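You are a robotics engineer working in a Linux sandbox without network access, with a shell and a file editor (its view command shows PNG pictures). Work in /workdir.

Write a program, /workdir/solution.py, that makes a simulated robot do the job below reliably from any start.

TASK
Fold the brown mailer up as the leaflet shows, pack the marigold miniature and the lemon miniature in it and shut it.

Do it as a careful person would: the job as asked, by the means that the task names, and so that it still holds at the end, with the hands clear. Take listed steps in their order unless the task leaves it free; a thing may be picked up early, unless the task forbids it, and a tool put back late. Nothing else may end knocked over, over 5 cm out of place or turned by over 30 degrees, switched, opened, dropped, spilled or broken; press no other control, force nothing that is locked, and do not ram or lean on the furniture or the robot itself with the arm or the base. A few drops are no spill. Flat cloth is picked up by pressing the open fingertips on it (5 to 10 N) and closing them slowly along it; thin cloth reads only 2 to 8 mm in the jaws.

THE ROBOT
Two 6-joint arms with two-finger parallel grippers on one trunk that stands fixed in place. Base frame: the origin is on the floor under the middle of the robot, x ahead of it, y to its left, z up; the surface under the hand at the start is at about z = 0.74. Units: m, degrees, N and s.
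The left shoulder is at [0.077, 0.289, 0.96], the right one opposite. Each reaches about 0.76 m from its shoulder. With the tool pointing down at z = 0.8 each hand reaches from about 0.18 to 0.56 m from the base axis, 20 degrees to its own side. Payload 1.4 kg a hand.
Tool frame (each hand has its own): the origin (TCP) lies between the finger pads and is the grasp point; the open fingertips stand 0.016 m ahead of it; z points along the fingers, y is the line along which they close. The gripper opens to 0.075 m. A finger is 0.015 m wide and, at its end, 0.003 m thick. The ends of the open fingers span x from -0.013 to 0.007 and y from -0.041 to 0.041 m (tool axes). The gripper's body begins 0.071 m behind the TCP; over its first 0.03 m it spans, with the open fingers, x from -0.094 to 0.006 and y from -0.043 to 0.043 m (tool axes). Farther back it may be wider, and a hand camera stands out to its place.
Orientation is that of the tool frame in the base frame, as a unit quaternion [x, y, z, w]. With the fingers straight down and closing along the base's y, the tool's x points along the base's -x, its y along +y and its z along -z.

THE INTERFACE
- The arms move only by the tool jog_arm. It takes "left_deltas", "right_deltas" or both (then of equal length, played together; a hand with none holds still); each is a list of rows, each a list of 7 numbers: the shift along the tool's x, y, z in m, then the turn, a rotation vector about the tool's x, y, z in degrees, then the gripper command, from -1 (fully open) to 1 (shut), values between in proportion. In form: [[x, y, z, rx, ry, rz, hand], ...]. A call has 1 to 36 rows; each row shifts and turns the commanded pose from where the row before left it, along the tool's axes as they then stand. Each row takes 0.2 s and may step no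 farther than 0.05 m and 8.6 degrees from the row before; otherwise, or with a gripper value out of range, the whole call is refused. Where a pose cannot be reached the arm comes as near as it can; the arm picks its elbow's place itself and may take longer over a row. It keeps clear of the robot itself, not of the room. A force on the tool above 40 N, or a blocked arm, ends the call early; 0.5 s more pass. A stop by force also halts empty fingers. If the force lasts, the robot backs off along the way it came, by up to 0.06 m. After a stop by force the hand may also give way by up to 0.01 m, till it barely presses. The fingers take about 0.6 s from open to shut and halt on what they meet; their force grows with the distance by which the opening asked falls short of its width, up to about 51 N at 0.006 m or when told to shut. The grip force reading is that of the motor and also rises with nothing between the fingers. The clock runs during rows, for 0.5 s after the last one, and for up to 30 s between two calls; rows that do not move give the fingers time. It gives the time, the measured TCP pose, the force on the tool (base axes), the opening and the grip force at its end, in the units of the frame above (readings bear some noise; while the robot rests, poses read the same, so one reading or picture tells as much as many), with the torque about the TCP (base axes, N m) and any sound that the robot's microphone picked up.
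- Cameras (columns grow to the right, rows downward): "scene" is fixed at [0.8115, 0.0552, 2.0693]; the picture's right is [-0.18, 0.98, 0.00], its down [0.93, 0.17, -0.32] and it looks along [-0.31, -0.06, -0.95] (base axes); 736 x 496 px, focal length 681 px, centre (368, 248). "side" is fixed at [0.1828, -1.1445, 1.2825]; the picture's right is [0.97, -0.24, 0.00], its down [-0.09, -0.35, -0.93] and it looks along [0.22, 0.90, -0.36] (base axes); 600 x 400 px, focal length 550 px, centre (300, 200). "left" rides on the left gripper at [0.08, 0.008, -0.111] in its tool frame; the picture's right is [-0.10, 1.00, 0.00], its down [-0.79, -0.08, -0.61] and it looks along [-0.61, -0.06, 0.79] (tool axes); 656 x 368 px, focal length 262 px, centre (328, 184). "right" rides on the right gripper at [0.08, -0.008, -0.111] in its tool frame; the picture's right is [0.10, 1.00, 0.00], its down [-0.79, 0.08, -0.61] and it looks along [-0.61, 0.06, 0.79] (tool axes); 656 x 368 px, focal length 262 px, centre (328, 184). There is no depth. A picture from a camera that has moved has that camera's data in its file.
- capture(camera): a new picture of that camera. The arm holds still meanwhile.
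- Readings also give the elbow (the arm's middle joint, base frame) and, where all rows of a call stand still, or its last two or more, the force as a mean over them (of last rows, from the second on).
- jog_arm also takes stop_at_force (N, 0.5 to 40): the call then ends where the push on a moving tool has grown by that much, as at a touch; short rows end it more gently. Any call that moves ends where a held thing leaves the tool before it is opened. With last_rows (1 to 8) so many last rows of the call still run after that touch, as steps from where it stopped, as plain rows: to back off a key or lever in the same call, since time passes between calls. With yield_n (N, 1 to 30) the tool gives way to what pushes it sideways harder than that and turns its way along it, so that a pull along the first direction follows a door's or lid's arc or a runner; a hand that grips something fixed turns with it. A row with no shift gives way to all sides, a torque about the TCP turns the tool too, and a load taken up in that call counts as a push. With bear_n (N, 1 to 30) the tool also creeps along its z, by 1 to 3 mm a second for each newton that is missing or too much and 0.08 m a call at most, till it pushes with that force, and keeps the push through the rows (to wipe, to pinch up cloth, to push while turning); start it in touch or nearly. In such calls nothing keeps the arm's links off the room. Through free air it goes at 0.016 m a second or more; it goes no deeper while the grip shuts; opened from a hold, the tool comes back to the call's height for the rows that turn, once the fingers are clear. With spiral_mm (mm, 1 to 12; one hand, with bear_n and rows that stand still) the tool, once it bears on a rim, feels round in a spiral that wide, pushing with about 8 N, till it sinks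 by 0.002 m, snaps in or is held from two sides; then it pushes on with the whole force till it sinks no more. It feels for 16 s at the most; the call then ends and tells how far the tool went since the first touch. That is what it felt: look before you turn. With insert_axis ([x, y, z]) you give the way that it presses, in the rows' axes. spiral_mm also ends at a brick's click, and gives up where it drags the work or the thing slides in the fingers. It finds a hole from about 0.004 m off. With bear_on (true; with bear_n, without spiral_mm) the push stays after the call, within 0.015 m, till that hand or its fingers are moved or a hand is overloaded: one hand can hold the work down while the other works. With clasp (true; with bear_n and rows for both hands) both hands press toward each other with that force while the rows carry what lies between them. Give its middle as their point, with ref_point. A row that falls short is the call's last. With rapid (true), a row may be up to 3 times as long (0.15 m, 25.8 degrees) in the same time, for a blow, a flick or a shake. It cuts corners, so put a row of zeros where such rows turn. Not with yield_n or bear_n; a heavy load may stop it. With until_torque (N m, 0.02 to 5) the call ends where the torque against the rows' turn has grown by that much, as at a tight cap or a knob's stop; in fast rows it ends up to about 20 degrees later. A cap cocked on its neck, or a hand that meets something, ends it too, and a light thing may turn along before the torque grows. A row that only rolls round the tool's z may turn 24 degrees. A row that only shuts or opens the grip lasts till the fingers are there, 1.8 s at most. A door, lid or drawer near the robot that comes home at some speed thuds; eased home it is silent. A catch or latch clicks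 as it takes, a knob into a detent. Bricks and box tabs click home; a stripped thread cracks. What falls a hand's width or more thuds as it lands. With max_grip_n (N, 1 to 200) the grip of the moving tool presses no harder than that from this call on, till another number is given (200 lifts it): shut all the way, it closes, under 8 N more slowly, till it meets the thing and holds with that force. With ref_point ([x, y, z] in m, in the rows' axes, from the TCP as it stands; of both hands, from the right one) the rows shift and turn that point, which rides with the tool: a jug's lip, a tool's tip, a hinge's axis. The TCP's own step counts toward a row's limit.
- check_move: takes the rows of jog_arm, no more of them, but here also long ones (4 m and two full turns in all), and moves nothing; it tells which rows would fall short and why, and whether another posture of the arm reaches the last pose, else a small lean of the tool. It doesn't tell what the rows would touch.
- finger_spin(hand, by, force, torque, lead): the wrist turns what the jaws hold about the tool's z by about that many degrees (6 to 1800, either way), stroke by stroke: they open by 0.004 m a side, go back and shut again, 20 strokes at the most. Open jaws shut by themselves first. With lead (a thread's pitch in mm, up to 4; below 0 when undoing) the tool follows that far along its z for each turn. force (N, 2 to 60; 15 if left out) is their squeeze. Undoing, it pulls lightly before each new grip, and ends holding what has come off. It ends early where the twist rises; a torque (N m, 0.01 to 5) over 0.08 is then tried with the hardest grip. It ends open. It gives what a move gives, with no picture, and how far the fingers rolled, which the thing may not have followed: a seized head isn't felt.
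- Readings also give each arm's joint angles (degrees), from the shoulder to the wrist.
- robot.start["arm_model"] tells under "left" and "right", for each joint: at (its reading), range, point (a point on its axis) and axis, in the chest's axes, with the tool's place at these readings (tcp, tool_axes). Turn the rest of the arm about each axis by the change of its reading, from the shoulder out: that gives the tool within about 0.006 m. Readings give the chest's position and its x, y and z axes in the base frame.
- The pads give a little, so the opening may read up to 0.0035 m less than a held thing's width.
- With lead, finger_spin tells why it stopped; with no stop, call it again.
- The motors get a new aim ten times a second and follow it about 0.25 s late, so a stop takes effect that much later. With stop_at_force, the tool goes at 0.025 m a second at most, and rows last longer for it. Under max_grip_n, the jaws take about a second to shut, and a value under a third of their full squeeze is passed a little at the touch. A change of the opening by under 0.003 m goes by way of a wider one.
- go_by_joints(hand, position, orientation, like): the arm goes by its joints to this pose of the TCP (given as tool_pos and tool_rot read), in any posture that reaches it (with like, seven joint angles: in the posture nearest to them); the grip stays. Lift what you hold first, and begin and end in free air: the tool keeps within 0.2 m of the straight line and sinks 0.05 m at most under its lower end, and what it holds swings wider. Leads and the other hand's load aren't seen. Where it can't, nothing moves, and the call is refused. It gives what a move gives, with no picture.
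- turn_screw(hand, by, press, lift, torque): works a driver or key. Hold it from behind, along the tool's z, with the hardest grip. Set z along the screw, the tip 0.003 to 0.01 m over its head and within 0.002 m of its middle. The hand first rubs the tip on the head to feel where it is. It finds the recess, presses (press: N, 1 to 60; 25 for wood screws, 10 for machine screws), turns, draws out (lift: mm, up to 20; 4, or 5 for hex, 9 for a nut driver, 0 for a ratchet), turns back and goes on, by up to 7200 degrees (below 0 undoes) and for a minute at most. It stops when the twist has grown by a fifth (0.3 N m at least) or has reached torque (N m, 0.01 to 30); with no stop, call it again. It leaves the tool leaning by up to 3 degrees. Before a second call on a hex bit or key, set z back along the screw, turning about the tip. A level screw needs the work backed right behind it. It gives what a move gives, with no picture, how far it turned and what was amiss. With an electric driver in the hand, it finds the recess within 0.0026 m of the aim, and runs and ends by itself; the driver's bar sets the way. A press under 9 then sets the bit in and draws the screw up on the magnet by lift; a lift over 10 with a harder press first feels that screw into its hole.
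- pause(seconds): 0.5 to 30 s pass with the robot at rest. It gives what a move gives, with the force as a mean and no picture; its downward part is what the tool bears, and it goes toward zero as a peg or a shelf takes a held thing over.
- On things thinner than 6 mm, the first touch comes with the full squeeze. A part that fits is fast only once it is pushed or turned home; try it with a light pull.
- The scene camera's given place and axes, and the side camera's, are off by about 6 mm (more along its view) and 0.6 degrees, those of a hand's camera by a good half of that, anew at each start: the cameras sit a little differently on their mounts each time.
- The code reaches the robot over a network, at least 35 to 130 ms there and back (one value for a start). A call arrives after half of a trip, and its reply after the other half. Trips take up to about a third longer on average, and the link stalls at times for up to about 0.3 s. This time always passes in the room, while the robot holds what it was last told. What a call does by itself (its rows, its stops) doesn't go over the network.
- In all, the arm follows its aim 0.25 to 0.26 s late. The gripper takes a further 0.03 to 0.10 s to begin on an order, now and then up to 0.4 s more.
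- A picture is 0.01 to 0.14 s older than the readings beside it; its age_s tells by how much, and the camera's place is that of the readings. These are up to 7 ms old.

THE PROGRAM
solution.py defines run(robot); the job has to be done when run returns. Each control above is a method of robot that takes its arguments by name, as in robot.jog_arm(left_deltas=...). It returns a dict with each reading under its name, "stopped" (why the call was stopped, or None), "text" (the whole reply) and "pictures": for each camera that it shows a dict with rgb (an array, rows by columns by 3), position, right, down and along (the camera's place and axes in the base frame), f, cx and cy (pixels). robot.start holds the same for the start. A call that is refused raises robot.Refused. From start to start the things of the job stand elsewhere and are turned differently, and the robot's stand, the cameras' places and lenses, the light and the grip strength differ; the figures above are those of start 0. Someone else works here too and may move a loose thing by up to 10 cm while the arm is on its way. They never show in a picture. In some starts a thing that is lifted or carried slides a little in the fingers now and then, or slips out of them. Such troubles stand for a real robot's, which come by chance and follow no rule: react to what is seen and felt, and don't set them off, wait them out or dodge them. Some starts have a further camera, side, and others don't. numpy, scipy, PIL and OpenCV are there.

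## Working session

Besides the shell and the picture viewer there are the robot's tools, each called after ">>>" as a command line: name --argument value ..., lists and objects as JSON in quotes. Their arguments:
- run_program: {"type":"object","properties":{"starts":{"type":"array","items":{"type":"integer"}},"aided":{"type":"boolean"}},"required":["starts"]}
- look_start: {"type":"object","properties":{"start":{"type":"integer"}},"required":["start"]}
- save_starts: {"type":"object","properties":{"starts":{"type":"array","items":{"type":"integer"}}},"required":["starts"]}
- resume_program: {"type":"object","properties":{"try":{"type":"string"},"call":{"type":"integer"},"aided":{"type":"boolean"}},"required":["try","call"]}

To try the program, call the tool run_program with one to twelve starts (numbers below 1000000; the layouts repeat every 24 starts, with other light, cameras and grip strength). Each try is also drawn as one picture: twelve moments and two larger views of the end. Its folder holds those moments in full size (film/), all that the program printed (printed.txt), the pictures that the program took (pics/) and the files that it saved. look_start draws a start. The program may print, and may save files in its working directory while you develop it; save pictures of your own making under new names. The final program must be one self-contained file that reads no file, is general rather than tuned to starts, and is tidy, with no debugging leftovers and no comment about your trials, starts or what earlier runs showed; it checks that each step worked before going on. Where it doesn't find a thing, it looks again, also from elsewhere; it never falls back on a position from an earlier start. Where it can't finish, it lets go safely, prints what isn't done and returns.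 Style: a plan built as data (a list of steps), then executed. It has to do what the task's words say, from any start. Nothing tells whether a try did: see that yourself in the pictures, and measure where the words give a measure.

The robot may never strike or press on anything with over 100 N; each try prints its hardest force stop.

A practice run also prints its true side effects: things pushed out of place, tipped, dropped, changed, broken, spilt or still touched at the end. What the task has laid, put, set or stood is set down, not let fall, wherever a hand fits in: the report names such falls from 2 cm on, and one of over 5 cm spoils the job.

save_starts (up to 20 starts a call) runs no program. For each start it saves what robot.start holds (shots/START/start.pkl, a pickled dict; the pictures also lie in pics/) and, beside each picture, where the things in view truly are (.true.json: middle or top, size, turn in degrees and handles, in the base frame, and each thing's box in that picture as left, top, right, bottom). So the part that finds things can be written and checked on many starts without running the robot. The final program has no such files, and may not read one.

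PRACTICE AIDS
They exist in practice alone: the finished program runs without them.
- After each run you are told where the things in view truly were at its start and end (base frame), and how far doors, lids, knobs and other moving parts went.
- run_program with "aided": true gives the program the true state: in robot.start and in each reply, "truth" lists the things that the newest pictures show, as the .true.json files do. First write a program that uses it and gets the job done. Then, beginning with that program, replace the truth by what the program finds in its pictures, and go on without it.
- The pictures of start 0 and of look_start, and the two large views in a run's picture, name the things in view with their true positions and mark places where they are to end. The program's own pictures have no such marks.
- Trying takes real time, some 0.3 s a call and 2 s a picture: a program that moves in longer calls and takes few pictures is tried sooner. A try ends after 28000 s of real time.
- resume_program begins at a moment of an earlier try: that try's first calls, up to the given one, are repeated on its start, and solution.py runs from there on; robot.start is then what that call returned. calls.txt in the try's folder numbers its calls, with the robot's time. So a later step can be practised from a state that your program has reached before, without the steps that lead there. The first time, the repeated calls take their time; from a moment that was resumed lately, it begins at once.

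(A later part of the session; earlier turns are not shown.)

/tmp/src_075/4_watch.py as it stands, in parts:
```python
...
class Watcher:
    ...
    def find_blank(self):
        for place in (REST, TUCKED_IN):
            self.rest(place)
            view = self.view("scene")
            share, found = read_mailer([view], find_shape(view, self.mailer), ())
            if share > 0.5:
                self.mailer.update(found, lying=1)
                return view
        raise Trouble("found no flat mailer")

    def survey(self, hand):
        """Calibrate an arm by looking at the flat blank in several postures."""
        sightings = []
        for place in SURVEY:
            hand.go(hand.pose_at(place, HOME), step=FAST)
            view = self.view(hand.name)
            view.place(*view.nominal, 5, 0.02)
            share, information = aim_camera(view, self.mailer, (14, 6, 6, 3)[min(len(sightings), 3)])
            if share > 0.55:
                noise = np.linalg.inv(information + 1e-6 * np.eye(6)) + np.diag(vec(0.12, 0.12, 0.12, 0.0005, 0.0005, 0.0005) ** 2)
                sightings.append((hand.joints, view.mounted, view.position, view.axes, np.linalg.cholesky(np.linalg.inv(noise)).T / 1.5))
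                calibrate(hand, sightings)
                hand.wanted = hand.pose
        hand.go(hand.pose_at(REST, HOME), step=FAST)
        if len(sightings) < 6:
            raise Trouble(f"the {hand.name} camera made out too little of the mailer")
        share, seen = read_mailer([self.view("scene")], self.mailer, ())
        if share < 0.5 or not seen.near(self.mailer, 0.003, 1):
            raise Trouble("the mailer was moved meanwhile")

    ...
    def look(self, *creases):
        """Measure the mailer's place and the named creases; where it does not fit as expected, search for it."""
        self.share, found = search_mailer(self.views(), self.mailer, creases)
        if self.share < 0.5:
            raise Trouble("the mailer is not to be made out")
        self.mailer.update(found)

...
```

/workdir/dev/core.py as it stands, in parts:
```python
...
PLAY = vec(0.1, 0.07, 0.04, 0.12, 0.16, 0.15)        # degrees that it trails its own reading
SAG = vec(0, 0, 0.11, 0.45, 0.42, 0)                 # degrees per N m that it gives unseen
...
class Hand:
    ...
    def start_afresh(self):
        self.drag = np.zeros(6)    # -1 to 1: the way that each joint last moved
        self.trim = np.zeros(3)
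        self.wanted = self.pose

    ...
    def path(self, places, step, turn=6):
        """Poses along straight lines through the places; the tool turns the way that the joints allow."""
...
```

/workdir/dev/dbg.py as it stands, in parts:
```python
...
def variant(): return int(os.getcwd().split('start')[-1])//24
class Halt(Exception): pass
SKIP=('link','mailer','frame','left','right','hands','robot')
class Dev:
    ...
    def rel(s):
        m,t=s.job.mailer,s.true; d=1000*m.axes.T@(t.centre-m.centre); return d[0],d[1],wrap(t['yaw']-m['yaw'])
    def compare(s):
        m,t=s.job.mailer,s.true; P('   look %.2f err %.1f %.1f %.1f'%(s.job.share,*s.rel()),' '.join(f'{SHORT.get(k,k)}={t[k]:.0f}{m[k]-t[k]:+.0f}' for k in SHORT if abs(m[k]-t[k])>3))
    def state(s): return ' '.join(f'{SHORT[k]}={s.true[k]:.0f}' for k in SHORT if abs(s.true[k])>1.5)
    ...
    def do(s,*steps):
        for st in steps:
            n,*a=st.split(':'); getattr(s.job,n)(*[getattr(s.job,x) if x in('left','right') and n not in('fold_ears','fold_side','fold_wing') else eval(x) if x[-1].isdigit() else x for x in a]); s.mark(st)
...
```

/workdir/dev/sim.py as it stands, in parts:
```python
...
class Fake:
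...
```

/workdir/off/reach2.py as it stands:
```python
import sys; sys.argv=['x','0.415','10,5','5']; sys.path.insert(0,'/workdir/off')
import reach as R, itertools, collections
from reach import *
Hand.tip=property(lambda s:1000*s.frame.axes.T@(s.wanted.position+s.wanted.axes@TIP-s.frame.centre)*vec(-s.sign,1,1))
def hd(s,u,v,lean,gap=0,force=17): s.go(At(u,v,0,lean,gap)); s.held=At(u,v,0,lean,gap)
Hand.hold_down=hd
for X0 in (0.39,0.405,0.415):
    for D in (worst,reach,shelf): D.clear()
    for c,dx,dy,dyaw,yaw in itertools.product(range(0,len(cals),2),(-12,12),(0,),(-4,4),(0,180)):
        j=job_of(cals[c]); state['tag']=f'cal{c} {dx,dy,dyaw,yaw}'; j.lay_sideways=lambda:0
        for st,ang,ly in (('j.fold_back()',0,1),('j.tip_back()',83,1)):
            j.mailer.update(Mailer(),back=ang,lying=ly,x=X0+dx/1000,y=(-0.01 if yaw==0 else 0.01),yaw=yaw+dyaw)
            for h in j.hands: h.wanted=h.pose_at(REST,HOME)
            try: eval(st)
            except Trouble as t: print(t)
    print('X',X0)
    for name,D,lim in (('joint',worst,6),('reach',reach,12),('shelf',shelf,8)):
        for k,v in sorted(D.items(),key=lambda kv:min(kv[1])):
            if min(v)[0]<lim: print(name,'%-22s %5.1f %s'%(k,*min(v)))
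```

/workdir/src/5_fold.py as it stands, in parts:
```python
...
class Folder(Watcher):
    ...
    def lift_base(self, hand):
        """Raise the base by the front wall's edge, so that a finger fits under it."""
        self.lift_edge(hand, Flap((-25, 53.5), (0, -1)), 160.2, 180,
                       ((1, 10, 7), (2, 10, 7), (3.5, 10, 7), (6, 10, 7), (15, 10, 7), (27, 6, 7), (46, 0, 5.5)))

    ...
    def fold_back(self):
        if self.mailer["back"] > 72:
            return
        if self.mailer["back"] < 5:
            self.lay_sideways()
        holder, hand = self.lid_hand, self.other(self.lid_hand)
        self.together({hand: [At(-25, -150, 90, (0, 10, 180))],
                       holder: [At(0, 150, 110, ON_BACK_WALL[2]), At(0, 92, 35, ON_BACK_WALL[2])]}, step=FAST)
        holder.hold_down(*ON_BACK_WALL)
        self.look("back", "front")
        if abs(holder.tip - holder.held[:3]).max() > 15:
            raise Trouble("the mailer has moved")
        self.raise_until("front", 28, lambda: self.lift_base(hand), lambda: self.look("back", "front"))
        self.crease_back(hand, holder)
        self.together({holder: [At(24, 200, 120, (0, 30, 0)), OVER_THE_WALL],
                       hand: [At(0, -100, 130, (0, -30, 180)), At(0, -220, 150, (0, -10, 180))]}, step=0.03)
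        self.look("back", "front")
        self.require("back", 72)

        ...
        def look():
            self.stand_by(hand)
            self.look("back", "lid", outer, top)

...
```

```bash
cd /workdir; sed -i 's/Flap((-25, 53.5), (0, -1)), 160.2/Flap((22, 53.5), (0, -1)), 160.2/; s/At(-25, -150, 90, (0, 10, 180))/At(22, -150, 90, (0, 10, 180))/' src/5_fold.py; python build.py; sed -i 's/(0.39,0.405,0.415)/(0.39,)/; s/^Hand.tip=.*/Hand.tip=property(lambda s:vec(22,-108.7,0) if sys._getframe(1).f_code.co_name=="lift_edge" else vec(0,92,0))/; s/,reach,12)/,reach,30)/' off/reach2.py; python off/reach2.py 2>&1 | uniq | tail; export NB=1; python - <<'E' 2>&1 | cut -c1-170
import sys,os; sys.path.insert(0,'/workdir/dev'); os.chdir('/workdir/off')
from sim import Fake
import dbg,core,numpy as np; dbg.P=print; dbg.Dev.dump=lambda *a:None
core.SAG[:]=0; core.PLAY[:]=0
r=Fake(c=(0.39,-0.01),yaw=0); d=dbg.Dev(r,truth='only'); d.job.look()
for h in d.job.hands: h.gap=0; h.start_afresh()
try: d.do('fold_back')
except core.Trouble as e: print('TROUBLE',e)
E
```

```text
X 0.39
joint tip_back:1061            1.1 q3=35 row30/30 left cal2 (12, 0, 4, 0)
joint slide_to:1030            3.0 q3=37 row1/27 left cal2 (12, 0, 4, 0)
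reach tip_back:1061            1.0 row30/30 left cal2 (12, 0, 4, 0)
reach slide_to:1030            2.5 row1/27 left cal2 (12, 0, 4, 0)
reach lift_edge:976           15.0 row25/25 right cal8 (12, 0, 4, 0)
reach lift_edge:978           17.7 row1/13 right cal8 (12, 0, 4, 0)
[1 3s] fold_back:  l(0 92 35.2) F(-0 2 4) r(22 -150 89.8) F(-7 -5 0)   | gap120 lim(15, 'l', -9, 3, 103, 73, 90, -9)
[2 4s] feel<hold_down:  l(1 92 14.8) F(2 2 4)   | gap120 lim(42, 'l')
[3 5s] feel<hold_down:  l(-0 92 8.0) F(5 2 4)   | gap120 lim(42, 'l')
[4 6s] feel<hold_down:  l(-0 92 3.7) F(5 2 5)  l.f:B=1 | gap120 lim(42, 'l')
[5 6s] feel<hold_down:  l(-0 92 3.7) F(6 3 9)  l.f:B=5 | gap120 lim(42, 'l')
[6 8s] hold_down<fold_back:  l(-0 92 3.1) F(-4 1 15)  l.f:B=13 | gap120 lim(43, 'l')
[7 9s] lift_edge<lift_base:  r(22 -124 30.3) F(-6 -5 2)  l.f:B=9 | gap120 lim(26, 'r')
[8 10s] feel<lift_edge:  r(22 -124 15.0) F(0 -1 3)  l.f:B=9 | gap120 lim(34, 'r')
[9 11s] feel<lift_edge:  r(22 -123 7.9) F(0 -1 3)  l.f:B=9 | gap120 lim(36, 'r')
[10 12s] feel<lift_edge:  r(22 -123 3.4) F(0 -1 3)  l.f:B=9 | gap120 lim(37, 'r')
[11 13s] feel<lift_edge:  r(22 -123 1.1) F(0 -1 3)  l.f:B=9 | gap120 lim(37, 'r')
[12 13s] feel<lift_edge:  r(22 -123 0.5) F(-2 -2 6)  l.f:B=9 r.f:table=5 | gap120 lim(38, 'r')
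[13 16s] lift_edge<lift_base:  r(21 -109 0.4) F(-6 -15 3)  r.f:table=5 l.f:B=10 r.f:F=5 | gap120 lim(35, 'r')
[14 18s] lift_edge<lift_base:  r(21 -110 0.6) F(-4 -11 2)  r.f:table=3 r.f:F=7 l.f:B=10 | gap120 lim(36, 'r')
[15 24s] lift_edge<lift_base: F=6 B=44 box(1 0 0 t45) r(22 -59 116.7) F(3 -4 2)  r.f:F=8 l.f:B=10 | gap120 lim(22, 'r')
[16 27s] lift_edge<lift_base wait:  box(1 1 0 t45)  r.f:F=6 l.f:B=10 | gap9  lim(999,)
[17 30s] lift_edge<lift_base: F=2 B=12 box(1 0 0 t13) r(22 -138 55.3) F(-1 1 3)  r.f:F=6 l.f:B=19 | gap120 lim(23, 'r')
[18 31s] crease_back<fold_back:  box(-0 0 0 t12) r(-10 -114 17.9) F(0 -2 4)  l.f:B=19 | gap120 lim(48, 'r')
[19 33s] crease_back<fold_back: B=8 box(-0 0 -0 t8) r(-12 -100 7.1) F(-5 -13 5)  l.f:B=19 r.f:F=9 | gap120 lim(48, 'r')
[20 38s] crease_back<fold_back: F=4 B=120 box(-0 0 -0 t121) r(-13 116 107.9) F(-7 -8 0) o1.0  r.f:F=16 l.f:B=21 | gap23 l.slab/r.fing-1 lim(49, 'r')
[21 43s] crease_back<fold_back wait:  box(-0 0 -0 t121)  r.f:F=2 l.f:B=21 | gap9  lim(999,)
[22 46s] crease_back<fold_back: B=67 box(-0 0 -0 t68) r(-10 -22 92.7) F(-1 1 4)  r.f:F=1 l.f:B=20 | gap25 lim(45, 'r')
[23 48s] ease_off<crease_back: F=1 box(-0 1 -0 t65) l(-1 91 15.9) F(-5 1 -4) o1.0  l.f:B=19 | gap120 lim(41, 'l')
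[24 49s] crease_back<fold_back: B=63 box(-0 0 -0 t64) l(-1 196 22.3) F(2 -2 -1)   | gap120 lim(40, 'l')
[25 50s] feel<hold_down:  box(-0 0 -0 t63) l(-1 196 15.3) F(2 -1 4)   | gap120 lim(49, 'l')
[26 51s] feel<hold_down:  box(-0 -0 -0 t63) l(0 196 7.8) F(0 -1 4)   | gap120 lim(49, 'l')
[27 52s] feel<hold_down:  box(-0 0 -0 t62) l(0 196 3.4) F(0 -1 4)  l.f:L=1 | gap120 lim(49, 'l')
[28 52s] feel<hold_down:  box(-0 -0 -0 t62) l(1 196 3.3) F(4 -0 9)  l.f:L=5 | gap120 lim(49, 'l')
[29 54s] hold_down<crease_back: B=61 box(-0 0 -0 t61) l(0 196 2.9) F(-6 2 13)  l.f:L=14 | gap120 lim(49, 'l')
[30 58s] crease_back<fold_back: F=-3 B=140 L=3 box(0 -0 -0 t143) r(-9 95 37.1) F(-6 -7 5)  l.f:L=17 r.slab:F=4 r.f:base=7 | gap104 lim(42, 'r')
[31 60s] crease_back<fold_back: F=0 B=149 L=8 box(0 0 -0 t157) r(-9 102 29.8) F(-6 -9 9)  r.f:base=3 l.f:L=17 | gap92 lim(52, 'r')
[32 65s] crease_back<fold_back wait:  box(-1 -0 -0 t156)  r.f:base=8 l.f:L=17 | gap9  lim(999,)
[33 67s] crease_back<fold_back: B=86 L=0 box(-1 -1 -0 t87) r(-9 -2 92.2) F(0 2 -4)  r.f:base=8 l.f:L=18 | gap96 lim(46, 'r')
[34 69s] ease_off<crease_back:  box(-1 -1 -0 t85) l(0 195 15.9) F(-0 0 -4) o1.0  l.f:L=17 | gap120 lim(47, 'l')
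[35 71s] fold_back: B=83 box(-1 -0 -0 t83) l(24 130 194.7) F(-2 1 -3) o75.0 r(1 -219 149.5) F(-1 1 -2)   | gap120 lim(25, 'r')
== [35] fold_back (0.390 -0.010 -0) B=83  real 12s
```

```bash
cd /workdir; python - <<'E'
p='src/4_watch.py'; s=open(p).read()
s=s.replace('self.share, found','share, found').replace('if self.share < 0.5','if share < 0.5'); open(p,'w').write(s)
p='dev/dbg.py'; s=open(p).read()
s=s.replace("%(s.job.share,*s.rel())","%(SHARE[0],*s.rel())").replace("class Halt(Exception): pass","""SHARE=[0]; _search=core.search_mailer
def _logged(*a):
    r=_search(*a); SHARE[0]=r[0]; return r
core.search_mailer=_logged
class Halt(Exception): pass""")
open(p,'w').write(s)
E
grep -n "share" off/*.py | grep job | head; python build.py; python -c "
import sys; sys.path.insert(0,'dev'); import dbg"; cat solution.py
```

```text
import sys; sys.path.insert(0,'/workdir/dev')
from dbg import *
@guard
def run(robot):
    d=Dev(robot,truth=False); d.plan(); d.do('let_go')
```

>>> run_program --starts '[69,71,55,50,49,52,54,56,59,62,63,68]' --aided true

```text
start 69: the program ran to its end; ended at 1000 s after 611 calls; force stops 0; side effects: none; picture: runs/076_start69/film.png
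truly, at the start (base frame, m): brown mailer middle [0.49, 0.075, 0.741], turned -75.0 degrees; marigold miniature middle [0.44, 0.344, 0.748], turned 88.0 degrees; brown mailer inside top [0.494, 0.076, 0.742], turned -75.0 degrees; lemon miniature middle [0.545, -0.211, 0.748], turned 178.0 degrees; brown mailer left inner wall middle [0.446, 0.246, 0.741], turned to 0.0 degrees (shut 90.0, open 0.0); brown mailer left wall top middle [0.453, 0.218, 0.741], turned to 0.0 degrees (shut 90.0, open 0.0)
truly, at the end (base frame, m): brown mailer left wall top middle [0.393, 0.09, 0.795], turned to 88.8 degrees (shut 90.0, open 0.0); brown mailer left outer wall middle [0.393, 0.092, 0.768], turned to 89.5 degrees (shut 90.0, open 0.0); brown mailer left inner wall middle [0.393, 0.087, 0.769], turned to 91.2 degrees (shut 90.0, open 0.0); brown mailer left lid wing middle [0.399, 0.085, 0.773], turned to 88.6 degrees (shut 90.0, open 0.0); brown mailer right wall top middle [0.414, -0.087, 0.795], turned to 87.1 degrees (shut 90.0, open 0.0); brown mailer right front ear middle [0.382, -0.09, 0.768], turned to 89.4 degrees (shut 90.0, open 0.0); brown mailer right outer wall middle [0.414, -0.089, 0.768], turned to 89.4 degrees (shut 90.0, open 0.0); brown mailer right inner wall middle [0.414, -0.084, 0.769], turned to 92.1 degrees (shut 90.0, open 0.0); brown mailer right lid wing middle [0.419, -0.08, 0.773], turned to 88.9 degrees (shut 90.0, open 0.0); brown mailer lid middle [0.41, 0.002, 0.793], turned to 98.2 degrees (shut 90.0, open 0.0)
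truly, parts that move: brown mailer left inner wall turns from 90 (shut) to 0 (open) degrees: 0 at the start, 0 to 106.8 on the way, 91.2 at the end; brown mailer left wall top turns from 90 (shut) to 0 (open) degrees: 0 at the start, -0.7 to 101.8 on the way, 88.8 at the end; brown mailer left front ear turns from 90 (shut) to 0 (open) degrees: -0 at the start, -19.5 to 147.4 on the way, 89.4 at the end; brown mailer left outer wall turns from 90 (shut) to 0 (open) degrees: -0 at the start, -4 to 90.5 on the way, 89.5 at the end; brown mailer left back ear turns from 90 (shut) to 0 (open) degrees: 0 at the start, -17.4 to 152.4 on the way, 89.4 at the end; brown mailer front wall turns from 90 (shut) to 0 (open) degrees: 0 at the start, -0.3 to 149.6 on the way, 85.6 at the end; brown mailer left lid wing turns from 90 (shut) to 0 (open) degrees: 0 at the start, -0.1 to 163.3 on the way, 88.6 at the end; brown mailer right front ear turns from 90 (shut) to 0 (open) degrees: -0 at the start, -19.5 to 144.9 on the way, 89.4 at the end

start 71: the program ran to its end; ended at 1019 s after 625 calls; force stops 0; side effects: none; picture: runs/076_start71/film.png
truly, at the start (base frame, m): brown mailer middle [0.417, 0.144, 0.741], turned -116.0 degrees; marigold miniature middle [0.452, 0.406, 0.748], turned 17.0 degrees; brown mailer inside top [0.42, 0.142, 0.742], turned -116.0 degrees; lemon miniature middle [0.418, -0.204, 0.748], turned 41.0 degrees; brown mailer right inner wall middle [0.341, -0.015, 0.741], turned to 0.0 degrees (shut 90.0, open 0.0); brown mailer right wall top middle [0.353, 0.011, 0.741], turned to 0.0 degrees (shut 90.0, open 0.0); brown mailer right front ear middle [0.298, 0.077, 0.741], turned to -0.0 degrees (shut 90.0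, open 0.0); brown mailer right outer wall middle [0.366, 0.037, 0.741], turned to -0.0 degrees (shut 90.0, open 0.0); brown mailer right back ear middle [0.44, 0.009, 0.741], turned to 0.0 degrees (shut 90.0, open 0.0); brown mailer front wall middle [0.345, 0.178, 0.741], turned to 0.0 degrees (shut 90.0, open 0.0); brown mailer right lid wing middle [0.518, -0.019, 0.741], turned to 0.0 degrees (shut 90.0, open 0.0); brown mailer back wall middle [0.49, 0.109, 0.741], turned to -0.0 degrees (shut 90.0, open 0.0); brown mailer lid middle [0.561, 0.075, 0.741], turned to -0.0 degrees (shut 90.0, open 0.0); brown mailer left front ear middle [0.394, 0.278, 0.741], turned to -0.0 degrees (shut 90.0, open 0.0); brown mailer left outer wall middle [0.468, 0.25, 0.741], turned to -0.0 degrees (shut 90.0, open 0.0); brown mailer left back ear middle [0.536, 0.21, 0.741], turned to 0.0 degrees (shut 90.0, open 0.0)
truly, at the end (base frame, m): brown mailer right wall top middle [0.393, -0.101, 0.795], turned to 88.4 degrees (shut 90.0, open 0.0); brown mailer right front ear middle [0.36, -0.102, 0.768], turned to 89.4 degrees (shut 90.0, open 0.0); brown mailer left wall top middle [0.388, 0.077, 0.795], turned to 87.3 degrees (shut 90.0, open 0.0); brown mailer right outer wall middle [0.393, -0.103, 0.768], turned to 89.4 degrees (shut 90.0, open 0.0); brown mailer right inner wall middle [0.393, -0.098, 0.769], turned to 90.8 degrees (shut 90.0, open 0.0); brown mailer right lid wing middle [0.398, -0.095, 0.773], turned to 88.9 degrees (shut 90.0, open 0.0); brown mailer left front ear middle [0.355, 0.075, 0.768], turned to 89.4 degrees (shut 90.0, open 0.0); brown mailer left outer wall middle [0.388, 0.079, 0.768], turned to 89.5 degrees (shut 90.0, open 0.0); brown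 mailer left inner wall middle [0.388, 0.074, 0.769], turned to 92.6 degrees (shut 90.0, open 0.0); brown mailer left lid wing middle [0.393, 0.071, 0.773], turned to 88.1 degrees (shut 90.0, open 0.0); brown mailer front wall middle [0.335, -0.014, 0.768], turned to 85.5 degrees (shut 90.0, open 0.0); brown mailer tuck flap middle [0.342, -0.014, 0.767], turned to 80.6 degrees (shut 90.0, open 0.0); brown mailer lid middle [0.397, -0.012, 0.793], turned to 98.1 degrees (shut 90.0, open 0.0)
truly, parts that move: brown mailer right inner wall turns from 90 (shut) to 0 (open) degrees: 0 at the start, 0 to 107 on the way, 90.8 at the end; brown mailer right wall top turns from 90 (shut) to 0 (open) degrees: 0 at the start, 0 to 100.5 on the way, 88.4 at the end; brown mailer right front ear turns from 90 (shut) to 0 (open) degrees: -0 at the start, -18.6 to 145.2 on the way, 89.4 at the end; brown mailer right outer wall turns from 90 (shut) to 0 (open) degrees: -0 at the start, -0.3 to 90.4 on the way, 89.4 at the end; brown mailer right back ear turns from 90 (shut) to 0 (open) degrees: 0 at the start, -3.1 to 154.5 on the way, 89.4 at the end; brown mailer front wall turns from 90 (shut) to 0 (open) degrees: 0 at the start, -0.3 to 149.3 on the way, 85.5 at the end; brown mailer right lid wing turns from 90 (shut) to 0 (open) degrees: 0 at the start, 0 to 166.9 on the way, 88.9 at the end; brown mailer back wall turns from 90 (shut) to 0 (open) degrees: -0 at the start, -0.1 to 142.3 on the way, 84.2 at the end

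start 55: the program ran to its end; ended at 1034 s after 653 calls; force stops 0; side effects: none; picture: runs/076_start55/film.png
truly, at the start (base frame, m): brown mailer middle [0.395, -0.053, 0.741], turned -111.0 degrees; marigold miniature middle [0.473, 0.331, 0.748], turned -75.0 degrees; brown mailer inside top [0.398, -0.054, 0.742], turned -111.0 degrees; lemon miniature middle [0.493, -0.232, 0.75], turned 100.0 degrees; brown mailer right wall top middle [0.342, -0.19, 0.741], turned to 0.0 degrees (shut 90.0, open 0.0); brown mailer right inner wall middle [0.331, -0.217, 0.741], turned to 0.0 degrees (shut 90.0, open 0.0); brown mailer right outer wall middle [0.352, -0.163, 0.741], turned to -0.0 degrees (shut 90.0, open 0.0); brown mailer right back ear middle [0.428, -0.185, 0.741], turned to -0.0 degrees (shut 90.0, open 0.0); brown mailer left front ear middle [0.361, 0.08, 0.741], turned to 0.0 degrees (shut 90.0, open 0.0); brown mailer right front ear middle [0.281, -0.129, 0.741], turned to -0.0 degrees (shut 90.0, open 0.0); brown mailer left inner wall middle [0.458, 0.111, 0.741], turned to 0.0 degrees (shut 90.0, open 0.0); brown mailer left wall top middle [0.448, 0.085, 0.741], turned to 0.0 degrees (shut 90.0, open 0.0); brown mailer left outer wall middle [0.437, 0.057, 0.741], turned to 0.0 degrees (shut 90.0, open 0.0); brown mailer right lid wing middle [0.508, -0.207, 0.741], turned to -0.1 degrees (shut 90.0, open 0.0); brown mailer back wall middle [0.47, -0.082, 0.741], turned to 0.0 degrees (shut 90.0, open 0.0); brown mailer front wall middle [0.32, -0.024, 0.741], turned to 0.0 degrees (shut 90.0, open 0.0)
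truly, at the end (base frame, m): brown mailer middle [0.389, 0.009, 0.741], turned -94.0 degrees; brown mailer left wall top middle [0.394, 0.098, 0.795], turned to 86.8 degrees (shut 90.0, open 0.0); brown mailer left front ear middle [0.362, 0.1, 0.768], turned to 89.4 degrees (shut 90.0, open 0.0); brown mailer right wall top middle [0.384, -0.079, 0.795], turned to 86.9 degrees (shut 90.0, open 0.0); brown mailer left outer wall middle [0.395, 0.1, 0.768], turned to 89.5 degrees (shut 90.0, open 0.0); brown mailer right front ear middle [0.351, -0.077, 0.768], turned to 89.4 degrees (shut 90.0, open 0.0); brown mailer left inner wall middle [0.394, 0.095, 0.769], turned to 93.2 degrees (shut 90.0, open 0.0); brown mailer left lid wing middle [0.4, 0.092, 0.773], turned to 88.1 degrees (shut 90.0, open 0.0); brown mailer right outer wall middle [0.383, -0.082, 0.768], turned to 89.4 degrees (shut 90.0, open 0.0); brown mailer right inner wall middle [0.384, -0.077, 0.769], turned to 92.3 degrees (shut 90.0, open 0.0); brown mailer right lid wing middle [0.39, -0.074, 0.773], turned to 88.9 degrees (shut 90.0, open 0.0); brown mailer front wall middle [0.333, 0.013, 0.768], turned to 84.8 degrees (shut 90.0, open 0.0); brown mailer tuck flap middle [0.341, 0.012, 0.767], turned to 80.4 degrees (shut 90.0, open 0.0)
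truly, parts that move: brown mailer right wall top turns from 90 (shut) to 0 (open) degrees: 0 at the start, 0 to 95.5 on the way, 86.9 at the end; brown mailer right inner wall turns from 90 (shut) to 0 (open) degrees: 0 at the start, -0.1 to 108.9 on the way, 92.3 at the end; brown mailer right outer wall turns from 90 (shut) to 0 (open) degrees: -0 at the start, -0.6 to 90.5 on the way, 89.4 at the end; brown mailer right back ear turns from 90 (shut) to 0 (open) degrees: -0 at the start, -2.9 to 153.2 on the way, 89.4 at the end; brown mailer left front ear turns from 90 (shut) to 0 (open) degrees: 0 at the start, -18.7 to 146.4 on the way, 89.4 at the end; brown mailer right front ear turns from 90 (shut) to 0 (open) degrees: -0 at the start, -18.7 to 150.5 on the way, 89.4 at the end; brown mailer left inner wall turns from 90 (shut) to 0 (open) degrees: 0 at the start, -0.1 to 107.1 on the way, 93.2 at the end; brown mailer left wall top turns from 90 (shut) to 0 (open) degrees: 0 at the start, -0.8 to 94.5 on the way, 86.8 at the end

start 50: the program ran to its end; ended at 1023 s after 608 calls; force stops 0; side effects: none; picture: runs/076_start50/film.png
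truly, at the start (base frame, m): brown mailer middle [0.476, 0.084, 0.741], turned -109.0 degrees; marigold miniature middle [0.52, 0.394, 0.748], turned 122.0 degrees; brown mailer inside top [0.48, 0.082, 0.742], turned -109.0 degrees; lemon miniature middle [0.527, -0.284, 0.748], turned -139.0 degrees; brown mailer front wall middle [0.401, 0.11, 0.741], turned to 0.0 degrees (shut 90.0, open 0.0); brown mailer left front ear middle [0.438, 0.215, 0.741], turned to -0.0 degrees (shut 90.0, open 0.0); brown mailer left outer wall middle [0.515, 0.195, 0.741], turned to -0.0 degrees (shut 90.0, open 0.0); brown mailer right front ear middle [0.366, 0.004, 0.741], turned to -0.0 degrees (shut 90.0, open 0.0); brown mailer left wall top middle [0.524, 0.223, 0.741], turned to 0.0 degrees (shut 90.0, open 0.0); brown mailer left inner wall middle [0.534, 0.25, 0.741], turned to 0.0 degrees (shut 90.0, open 0.0); brown mailer right outer wall middle [0.438, -0.028, 0.741], turned to -0.0 degrees (shut 90.0, open 0.0); brown mailer back wall middle [0.553, 0.058, 0.741], turned to -0.0 degrees (shut 90.0, open 0.0); brown mailer left back ear middle [0.587, 0.164, 0.741], turned to 0.0 degrees (shut 90.0, open 0.0); brown mailer right wall top middle [0.429, -0.056, 0.741], turned to 0.0 degrees (shut 90.0, open 0.0); brown mailer right inner wall middle [0.419, -0.083, 0.741], turned to 0.0 degrees (shut 90.0, open 0.0); brown mailer right back ear middle [0.515, -0.048, 0.741], turned to 0.0 degrees (shut 90.0, open 0.0)
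truly, at the end (base frame, m): brown mailer middle [0.397, 0.009, 0.741], turned -96.0 degrees; brown mailer right wall top middle [0.388, -0.08, 0.795], turned to 86.5 degrees (shut 90.0, open 0.0); brown mailer left wall top middle [0.405, 0.097, 0.795], turned to 85.2 degrees (shut 90.0, open 0.0); brown mailer left front ear middle [0.373, 0.1, 0.768], turned to 89.4 degrees (shut 90.0, open 0.0); brown mailer right front ear middle [0.356, -0.076, 0.768], turned to 89.4 degrees (shut 90.0, open 0.0); brown mailer right outer wall middle [0.388, -0.082, 0.768], turned to 89.4 degrees (shut 90.0, open 0.0); brown mailer left outer wall middle [0.405, 0.099, 0.768], turned to 89.5 degrees (shut 90.0, open 0.0); brown mailer right inner wall middle [0.388, -0.077, 0.769], turned to 92.7 degrees (shut 90.0, open 0.0); brown mailer right lid wing middle [0.395, -0.074, 0.773], turned to 89.4 degrees (shut 90.0, open 0.0); brown mailer left inner wall middle [0.405, 0.095, 0.769], turned to 94.7 degrees (shut 90.0, open 0.0); brown mailer right back ear middle [0.421, -0.083, 0.769], turned to 89.4 degrees (shut 90.0, open 0.0); brown mailer left lid wing middle [0.411, 0.091, 0.773], turned to 88.1 degrees (shut 90.0, open 0.0); brown mailer front wall middle [0.341, 0.014, 0.768], turned to 84.9 degrees (shut 90.0, open 0.0); brown mailer tuck flap middle [0.348, 0.013, 0.767], turned to 80.4 degrees (shut 90.0, open 0.0)
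truly, parts that move: brown mailer front wall turns from 90 (shut) to 0 (open) degrees: 0 at the start, -0.2 to 147.7 on the way, 84.9 at the end; brown mailer left front ear turns from 90 (shut) to 0 (open) degrees: -0 at the start, -14 to 146.2 on the way, 89.4 at the end; brown mailer left outer wall turns from 90 (shut) to 0 (open) degrees: -0 at the start, -1.1 to 90.6 on the way, 89.5 at the end; brown mailer right front ear turns from 90 (shut) to 0 (open) degrees: -0 at the start, -14 to 146.8 on the way, 89.4 at the end; brown mailer left wall top turns from 90 (shut) to 0 (open) degrees: 0 at the start, -0.8 to 97 on the way, 85.2 at the end; brown mailer left inner wall turns from 90 (shut) to 0 (open) degrees: 0 at the start, -0.9 to 107.3 on the way, 94.7 at the end; brown mailer right outer wall turns from 90 (shut) to 0 (open) degrees: -0 at the start, -0.3 to 90.5 on the way, 89.4 at the end; brown mailer back wall turns from 90 (shut) to 0 (open) degrees: -0 at the start, -0.1 to 143.4 on the way, 84 at the end

start 49: the program ran to its end; ended at 1123 s after 706 calls; force stops 0; side effects: none; picture: runs/076_start49/film.png
truly, at the start (base frame, m): brown mailer middle [0.503, -0.051, 0.741], turned -53.0 degrees; marigold miniature middle [0.434, 0.288, 0.748], turned 136.0 degrees; brown mailer inside top [0.506, -0.048, 0.742], turned -53.0 degrees; lemon miniature middle [0.513, -0.344, 0.748], turned -2.0 degrees; brown mailer left inner wall middle [0.398, 0.09, 0.741], turned to 0.0 degrees (shut 90.0, open 0.0); brown mailer left wall top middle [0.415, 0.067, 0.741], turned to 0.0 degrees (shut 90.0, open 0.0); brown mailer left front ear middle [0.373, -0.009, 0.741], turned to -0.0 degrees (shut 90.0, open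 0.0); brown mailer left outer wall middle [0.433, 0.044, 0.741], turned to -0.0 degrees (shut 90.0, open 0.0); brown mailer front wall middle [0.439, -0.099, 0.741], turned to 0.0 degrees (shut 90.0, open 0.0); brown mailer left back ear middle [0.5, 0.086, 0.741], turned to 0.0 degrees (shut 90.0, open 0.0); brown mailer right front ear middle [0.507, -0.187, 0.741], turned to -0.0 degrees (shut 90.0, open 0.0); brown mailer left lid wing middle [0.571, 0.128, 0.741], turned to 0.0 degrees (shut 90.0, open 0.0); brown mailer back wall middle [0.568, -0.003, 0.741], turned to -0.0 degrees (shut 90.0, open 0.0); brown mailer right outer wall middle [0.574, -0.145, 0.741], turned to -0.0 degrees (shut 90.0, open 0.0); brown mailer right wall top middle [0.591, -0.169, 0.741], turned to 0.0 degrees (shut 90.0, open 0.0); brown mailer right inner wall middle [0.609, -0.192, 0.741], turned to 0.0 degrees (shut 90.0, open 0.0)
truly, at the end (base frame, m): brown mailer middle [0.396, -0.002, 0.741], turned -61.0 degrees; marigold miniature middle [0.385, 0.036, 0.75], turned 116.0 degrees; brown mailer inside top [0.4, 0.0, 0.742], turned -61.0 degrees; lemon miniature middle [0.42, -0.029, 0.75], turned -62.0 degrees; brown mailer left lid wing middle [0.359, 0.073, 0.811], turned to 87.8 degrees (shut 90.0, open 0.0); brown mailer left wall top middle [0.353, 0.076, 0.795], turned to 86.1 degrees (shut 90.0, open 0.0); brown mailer left back ear middle [0.382, 0.092, 0.769], turned to 89.7 degrees (shut 90.0, open 0.0); brown mailer left outer wall middle [0.352, 0.078, 0.768], turned to 89.5 degrees (shut 90.0, open 0.0); brown mailer right lid wing middle [0.44, -0.072, 0.811], turned to 87.8 degrees (shut 90.0, open 0.0); brown mailer right wall top middle [0.439, -0.079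, 0.795], turned to 87.7 degrees (shut 90.0, open 0.0); brown mailer tuck flap middle [0.356, -0.024, 0.868], turned to 9.6 degrees (shut 90.0, open 0.0); brown mailer left inner wall middle [0.354, 0.074, 0.769], turned to 93.1 degrees (shut 90.0, open 0.0); brown mailer right outer wall middle [0.44, -0.081, 0.768], turned to 89.5 degrees (shut 90.0, open 0.0); brown mailer front wall middle [0.349, -0.027, 0.768], turned to 90.7 degrees (shut 90.0, open 0.0); brown mailer lid middle [0.411, 0.007, 0.826], turned to 59.9 degrees (shut 90.0, open 0.0)
truly, parts that move: brown mailer left inner wall turns from 90 (shut) to 0 (open) degrees: 0 at the start, 0 to 107.5 on the way, 93.1 at the end; brown mailer left wall top turns from 90 (shut) to 0 (open) degrees: 0 at the start, -0.7 to 95.8 on the way, 86.1 at the end; brown mailer left front ear turns from 90 (shut) to 0 (open) degrees: -0 at the start, -21.8 to 145.1 on the way, 89.5 at the end; brown mailer left outer wall turns from 90 (shut) to 0 (open) degrees: -0 at the start, -0.1 to 90.5 on the way, 89.5 at the end; brown mailer front wall turns from 90 (shut) to 0 (open) degrees: 0 at the start, -0.1 to 150.4 on the way, 90.7 at the end; brown mailer left back ear turns from 90 (shut) to 0 (open) degrees: 0 at the start, -9.4 to 151.9 on the way, 89.7 at the end; brown mailer right front ear turns from 90 (shut) to 0 (open) degrees: -0 at the start, -21.8 to 143.9 on the way, 89.5 at the end; brown mailer left lid wing turns from 90 (shut) to 0 (open) degrees: 0 at the start, -0.1 to 167.6 on the way, 87.8 at the end

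start 52: the program ran to its end; ended at 1000 s after 614 calls; force stops 0; side effects: none; picture: runs/076_start52/film.png
truly, at the start (base frame, m): brown mailer middle [0.454, 0.009, 0.741], turned -48.0 degrees; marigold miniature middle [0.494, 0.405, 0.748], turned 73.0 degrees; brown mailer inside top [0.457, 0.012, 0.742], turned -48.0 degrees; lemon miniature middle [0.462, -0.319, 0.748], turned -31.0 degrees; brown mailer front wall middle [0.394, -0.045, 0.741], turned to 0.0 degrees (shut 90.0, open 0.0); brown mailer left front ear middle [0.32, 0.038, 0.741], turned to -0.0 degrees (shut 90.0, open 0.0); brown mailer right front ear middle [0.47, -0.127, 0.741], turned to -0.0 degrees (shut 90.0, open 0.0); brown mailer left inner wall middle [0.335, 0.139, 0.741], turned to 0.0 degrees (shut 90.0, open 0.0); brown mailer left wall top middle [0.354, 0.118, 0.741], turned to 0.0 degrees (shut 90.0, open 0.0); brown mailer left outer wall middle [0.374, 0.096, 0.741], turned to -0.0 degrees (shut 90.0, open 0.0); brown mailer left back ear middle [0.437, 0.145, 0.741], turned to 0.0 degrees (shut 90.0, open 0.0); brown mailer right outer wall middle [0.533, -0.078, 0.741], turned to -0.0 degrees (shut 90.0, open 0.0); brown mailer right wall top middle [0.553, -0.1, 0.741], turned to 0.0 degrees (shut 90.0, open 0.0); brown mailer right inner wall middle [0.572, -0.121, 0.741], turned to 0.0 degrees (shut 90.0, open 0.0); brown mailer left lid wing middle [0.504, 0.193, 0.741], turned to 0.0 degrees (shut 90.0, open 0.0); brown mailer back wall middle [0.513, 0.063, 0.741], turned to -0.0 degrees (shut 90.0, open 0.0)
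truly, at the end (base frame, m): brown mailer middle [0.412, -0.005, 0.741], turned -86.0 degrees; brown mailer left wall top middle [0.406, 0.083, 0.795], turned to 87.4 degrees (shut 90.0, open 0.0); brown mailer left front ear middle [0.374, 0.081, 0.768], turned to 89.4 degrees (shut 90.0, open 0.0); brown mailer right wall top middle [0.417, -0.094, 0.795], turned to 87.5 degrees (shut 90.0, open 0.0); brown mailer left outer wall middle [0.406, 0.086, 0.768], turned to 89.5 degrees (shut 90.0, open 0.0); brown mailer right front ear middle [0.385, -0.096, 0.768], turned to 89.4 degrees (shut 90.0, open 0.0); brown mailer left inner wall middle [0.407, 0.081, 0.769], turned to 92.6 degrees (shut 90.0, open 0.0); brown mailer left lid wing middle [0.413, 0.078, 0.773], turned to 88.0 degrees (shut 90.0, open 0.0); brown mailer right outer wall middle [0.418, -0.096, 0.768], turned to 89.4 degrees (shut 90.0, open 0.0); brown mailer right inner wall middle [0.417, -0.091, 0.769], turned to 91.7 degrees (shut 90.0, open 0.0); brown mailer right lid wing middle [0.423, -0.088, 0.773], turned to 88.9 degrees (shut 90.0, open 0.0); brown mailer lid middle [0.419, -0.005, 0.793], turned to 98.2 degrees (shut 90.0, open 0.0)
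truly, parts that move: brown mailer front wall turns from 90 (shut) to 0 (open) degrees: 0 at the start, 0 to 149 on the way, 85.5 at the end; brown mailer left front ear turns from 90 (shut) to 0 (open) degrees: -0 at the start, -17.9 to 147.7 on the way, 89.4 at the end; brown mailer right front ear turns from 90 (shut) to 0 (open) degrees: -0 at the start, -17.9 to 149.4 on the way, 89.4 at the end; brown mailer left inner wall turns from 90 (shut) to 0 (open) degrees: 0 at the start, 0 to 106.3 on the way, 92.6 at the end; brown mailer left wall top turns from 90 (shut) to 0 (open) degrees: 0 at the start, -0.7 to 101.7 on the way, 87.4 at the end; brown mailer left outer wall turns from 90 (shut) to 0 (open) degrees: -0 at the start, -0.7 to 90.5 on the way, 89.5 at the end; brown mailer left back ear turns from 90 (shut) to 0 (open) degrees: 0 at the start, -3.2 to 153.6 on the way, 89.4 at the end; brown mailer right outer wall turns from 90 (shut) to 0 (open) degrees: -0 at the start, -0.8 to 90.5 on the way, 89.4 at the end

start 54: the program ran to its end; ended at 990 s after 610 calls; force stops 0; side effects: none; picture: runs/076_start54/film.png
truly, at the start (base frame, m): brown mailer middle [0.421, 0.023, 0.741], turned -48.0 degrees; marigold miniature middle [0.371, 0.352, 0.748], turned 119.0 degrees; brown mailer inside top [0.424, 0.026, 0.742], turned -48.0 degrees; lemon miniature middle [0.361, -0.411, 0.748], turned -116.0 degrees; brown mailer left back ear middle [0.406, 0.159, 0.741], turned to 0.0 degrees (shut 90.0, open 0.0); brown mailer left wall top middle [0.323, 0.133, 0.741], turned to 0.0 degrees (shut 90.0, open 0.0); brown mailer left outer wall middle [0.342, 0.111, 0.741], turned to -0.0 degrees (shut 90.0,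 open 0.0); brown mailer left inner wall middle [0.304, 0.155, 0.741], turned to 0.0 degrees (shut 90.0, open 0.0); brown mailer front wall middle [0.361, -0.03, 0.741], turned to 0.0 degrees (shut 90.0, open 0.0); brown mailer left lid wing middle [0.474, 0.207, 0.741], turned to 0.0 degrees (shut 90.0, open 0.0); brown mailer left front ear middle [0.287, 0.054, 0.741], turned to -0.0 degrees (shut 90.0, open 0.0); brown mailer right front ear middle [0.436, -0.113, 0.741], turned to -0.0 degrees (shut 90.0, open 0.0); brown mailer back wall middle [0.481, 0.077, 0.741], turned to -0.0 degrees (shut 90.0, open 0.0); brown mailer lid middle [0.54, 0.129, 0.741], turned to -0.0 degrees (shut 90.0, open 0.0); brown mailer right outer wall middle [0.499, -0.065, 0.741], turned to -0.0 degrees (shut 90.0, open 0.0); brown mailer right wall top middle [0.518, -0.087, 0.741], turned to 0.0 degrees (shut 90.0, open 0.0)
truly, at the end (base frame, m): brown mailer left wall top middle [0.415, 0.099, 0.795], turned to 88.6 degrees (shut 90.0, open 0.0); brown mailer left front ear middle [0.384, 0.1, 0.767], turned to 89.4 degrees (shut 90.0, open 0.0); brown mailer left outer wall middle [0.415, 0.102, 0.768], turned to 89.5 degrees (shut 90.0, open 0.0); brown mailer left inner wall middle [0.415, 0.097, 0.769], turned to 91.4 degrees (shut 90.0, open 0.0); brown mailer left lid wing middle [0.42, 0.094, 0.773], turned to 88.2 degrees (shut 90.0, open 0.0); brown mailer right wall top middle [0.411, -0.078, 0.795], turned to 87.4 degrees (shut 90.0, open 0.0); brown mailer right outer wall middle [0.411, -0.08, 0.768], turned to 89.5 degrees (shut 90.0, open 0.0); brown mailer right inner wall middle [0.411, -0.075, 0.769], turned to 91.8 degrees (shut 90.0, open 0.0); brown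 mailer right lid wing middle [0.416, -0.072, 0.773], turned to 88.9 degrees (shut 90.0, open 0.0); brown mailer front wall middle [0.358, 0.012, 0.768], turned to 87.5 degrees (shut 90.0, open 0.0); brown mailer tuck flap middle [0.364, 0.012, 0.767], turned to 82.0 degrees (shut 90.0, open 0.0); brown mailer lid middle [0.419, 0.01, 0.793], turned to 96.8 degrees (shut 90.0, open 0.0)
truly, parts that move: brown mailer left back ear turns from 90 (shut) to 0 (open) degrees: 0 at the start, -3.3 to 150.2 on the way, 89.4 at the end; brown mailer left wall top turns from 90 (shut) to 0 (open) degrees: 0 at the start, -0.7 to 100.7 on the way, 88.6 at the end; brown mailer left outer wall turns from 90 (shut) to 0 (open) degrees: -0 at the start, -0.7 to 90.4 on the way, 89.5 at the end; brown mailer left inner wall turns from 90 (shut) to 0 (open) degrees: 0 at the start, -1.2 to 95.9 on the way, 91.4 at the end; brown mailer front wall turns from 90 (shut) to 0 (open) degrees: 0 at the start, -0.3 to 150.9 on the way, 87.5 at the end; brown mailer left lid wing turns from 90 (shut) to 0 (open) degrees: 0 at the start, -0.1 to 167.1 on the way, 88.2 at the end; brown mailer left front ear turns from 90 (shut) to 0 (open) degrees: -0 at the start, -23.2 to 151.7 on the way, 89.4 at the end; brown mailer right front ear turns from 90 (shut) to 0 (open) degrees: -0 at the start, -23.2 to 144.7 on the way, 89.4 at the end

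start 56: the program ran to its end; ended at 1149 s after 726 calls; force stops 0; side effects: none; picture: runs/076_start56/film.png
truly, at the start (base frame, m): brown mailer middle [0.361, 0.083, 0.741], turned -81.0 degrees; marigold miniature middle [0.314, 0.395, 0.748], turned 54.0 degrees; brown mailer inside top [0.365, 0.084, 0.742], turned -81.0 degrees; lemon miniature middle [0.48, -0.251, 0.748], turned -134.0 degrees; brown mailer left inner wall middle [0.333, 0.257, 0.741], turned to 0.0 degrees (shut 90.0, open 0.0); brown mailer left wall top middle [0.338, 0.228, 0.741], turned to 0.0 degrees (shut 90.0, open 0.0); brown mailer right front ear middle [0.302, -0.04, 0.741], turned to -0.0 degrees (shut 90.0, open 0.0); brown mailer right wall top middle [0.385, -0.062, 0.741], turned to 0.0 degrees (shut 90.0, open 0.0); brown mailer right inner wall middle [0.39, -0.091, 0.741], turned to 0.0 degrees (shut 90.0, open 0.0); brown mailer left outer wall middle [0.342, 0.2, 0.741], turned to -0.0 degrees (shut 90.0, open 0.0); brown mailer right outer wall middle [0.38, -0.033, 0.741], turned to -0.0 degrees (shut 90.0, open 0.0); brown mailer left front ear middle [0.266, 0.181, 0.741], turned to -0.0 degrees (shut 90.0, open 0.0); brown mailer left back ear middle [0.421, 0.206, 0.741], turned to 0.0 degrees (shut 90.0, open 0.0); brown mailer right back ear middle [0.457, -0.014, 0.741], turned to 0.0 degrees (shut 90.0, open 0.0); brown mailer front wall middle [0.282, 0.07, 0.741], turned to 0.0 degrees (shut 90.0, open 0.0); brown mailer left lid wing middle [0.504, 0.21, 0.741], turned to 0.0 degrees (shut 90.0, open 0.0)
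truly, at the end (base frame, m): brown mailer middle [0.375, 0.006, 0.741], turned -85.0 degrees; brown mailer right wall top middle [0.384, -0.083, 0.795], turned to 86.5 degrees (shut 90.0, open 0.0); brown mailer right front ear middle [0.351, -0.086, 0.769], turned to 89.4 degrees (shut 90.0, open 0.0); brown mailer left wall top middle [0.367, 0.094, 0.795], turned to 86.4 degrees (shut 90.0, open 0.0); brown mailer right outer wall middle [0.384, -0.085, 0.768], turned to 89.4 degrees (shut 90.0, open 0.0); brown mailer right inner wall middle [0.383, -0.08, 0.769], turned to 92.7 degrees (shut 90.0, open 0.0); brown mailer left outer wall middle [0.366, 0.096, 0.768], turned to 89.4 degrees (shut 90.0, open 0.0); brown mailer right lid wing middle [0.389, -0.076, 0.773], turned to 88.9 degrees (shut 90.0, open 0.0); brown mailer left inner wall middle [0.367, 0.091, 0.769], turned to 92.9 degrees (shut 90.0, open 0.0); brown mailer left lid wing middle [0.373, 0.089, 0.773], turned to 88.8 degrees (shut 90.0, open 0.0); brown mailer left back ear middle [0.4, 0.097, 0.769], turned to 89.4 degrees (shut 90.0, open 0.0); brown mailer front wall middle [0.319, 0.0, 0.768], turned to 84.2 degrees (shut 90.0, open 0.0); brown mailer tuck flap middle [0.327, 0.001, 0.767], turned to 80.2 degrees (shut 90.0, open 0.0); brown mailer lid middle [0.382, 0.007, 0.793], turned to 98.4 degrees (shut 90.0, open 0.0)
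truly, parts that move: brown mailer left inner wall turns from 90 (shut) to 0 (open) degrees: 0 at the start, -0.4 to 106.8 on the way, 92.9 at the end; brown mailer left wall top turns from 90 (shut) to 0 (open) degrees: 0 at the start, -0.7 to 92.7 on the way, 86.4 at the end; brown mailer right front ear turns from 90 (shut) to 0 (open) degrees: -0 at the start, -16.5 to 147.3 on the way, 89.4 at the end; brown mailer right wall top turns from 90 (shut) to 0 (open) degrees: 0 at the start, 0 to 92.8 on the way, 86.5 at the end; brown mailer right inner wall turns from 90 (shut) to 0 (open) degrees: 0 at the start, 0 to 107 on the way, 92.7 at the end; brown mailer left outer wall turns from 90 (shut) to 0 (open) degrees: -0 at the start, -0.7 to 90.6 on the way, 89.4 at the end; brown mailer right outer wall turns from 90 (shut) to 0 (open) degrees: -0 at the start, -0.7 to 90.4 on the way, 89.4 at the end; brown mailer left front ear turns from 90 (shut) to 0 (open) degrees: -0 at the start, -16.5 to 145.7 on the way, 89.4 at the end

start 59: the program ran to its end; ended at 1019 s after 645 calls; force stops 0; side effects: none; picture: runs/076_start59/film.png
truly, at the start (base frame, m): brown mailer middle [0.461, 0.082, 0.741], turned -88.0 degrees; marigold miniature middle [0.535, 0.353, 0.748], turned -55.0 degrees; brown mailer inside top [0.465, 0.082, 0.742], turned -88.0 degrees; lemon miniature middle [0.468, -0.236, 0.748], turned 50.0 degrees; brown mailer right front ear middle [0.387, -0.032, 0.741], turned to -0.0 degrees (shut 90.0, open 0.0); brown mailer right wall top middle [0.467, -0.065, 0.741], turned to 0.0 degrees (shut 90.0, open 0.0); brown mailer right inner wall middle [0.468, -0.094, 0.741], turned to 0.0 degrees (shut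 90.0, open 0.0); brown mailer right outer wall middle [0.466, -0.036, 0.741], turned to -0.0 degrees (shut 90.0, open 0.0); brown mailer front wall middle [0.381, 0.079, 0.741], turned to 0.0 degrees (shut 90.0, open 0.0); brown mailer right back ear middle [0.544, -0.027, 0.741], turned to 0.0 degrees (shut 90.0, open 0.0); brown mailer back wall middle [0.542, 0.085, 0.741], turned to -0.0 degrees (shut 90.0, open 0.0); brown mailer left front ear middle [0.378, 0.191, 0.741], turned to -0.0 degrees (shut 90.0, open 0.0); brown mailer left outer wall middle [0.457, 0.2, 0.741], turned to -0.0 degrees (shut 90.0, open 0.0); brown mailer right lid wing middle [0.626, -0.014, 0.741], turned to 0.0 degrees (shut 90.0, open 0.0); brown mailer left wall top middle [0.456, 0.229, 0.741], turned to 0.0 degrees (shut 90.0, open 0.0); brown mailer lid middle [0.621, 0.088, 0.741], turned to -0.0 degrees (shut 90.0, open 0.0)
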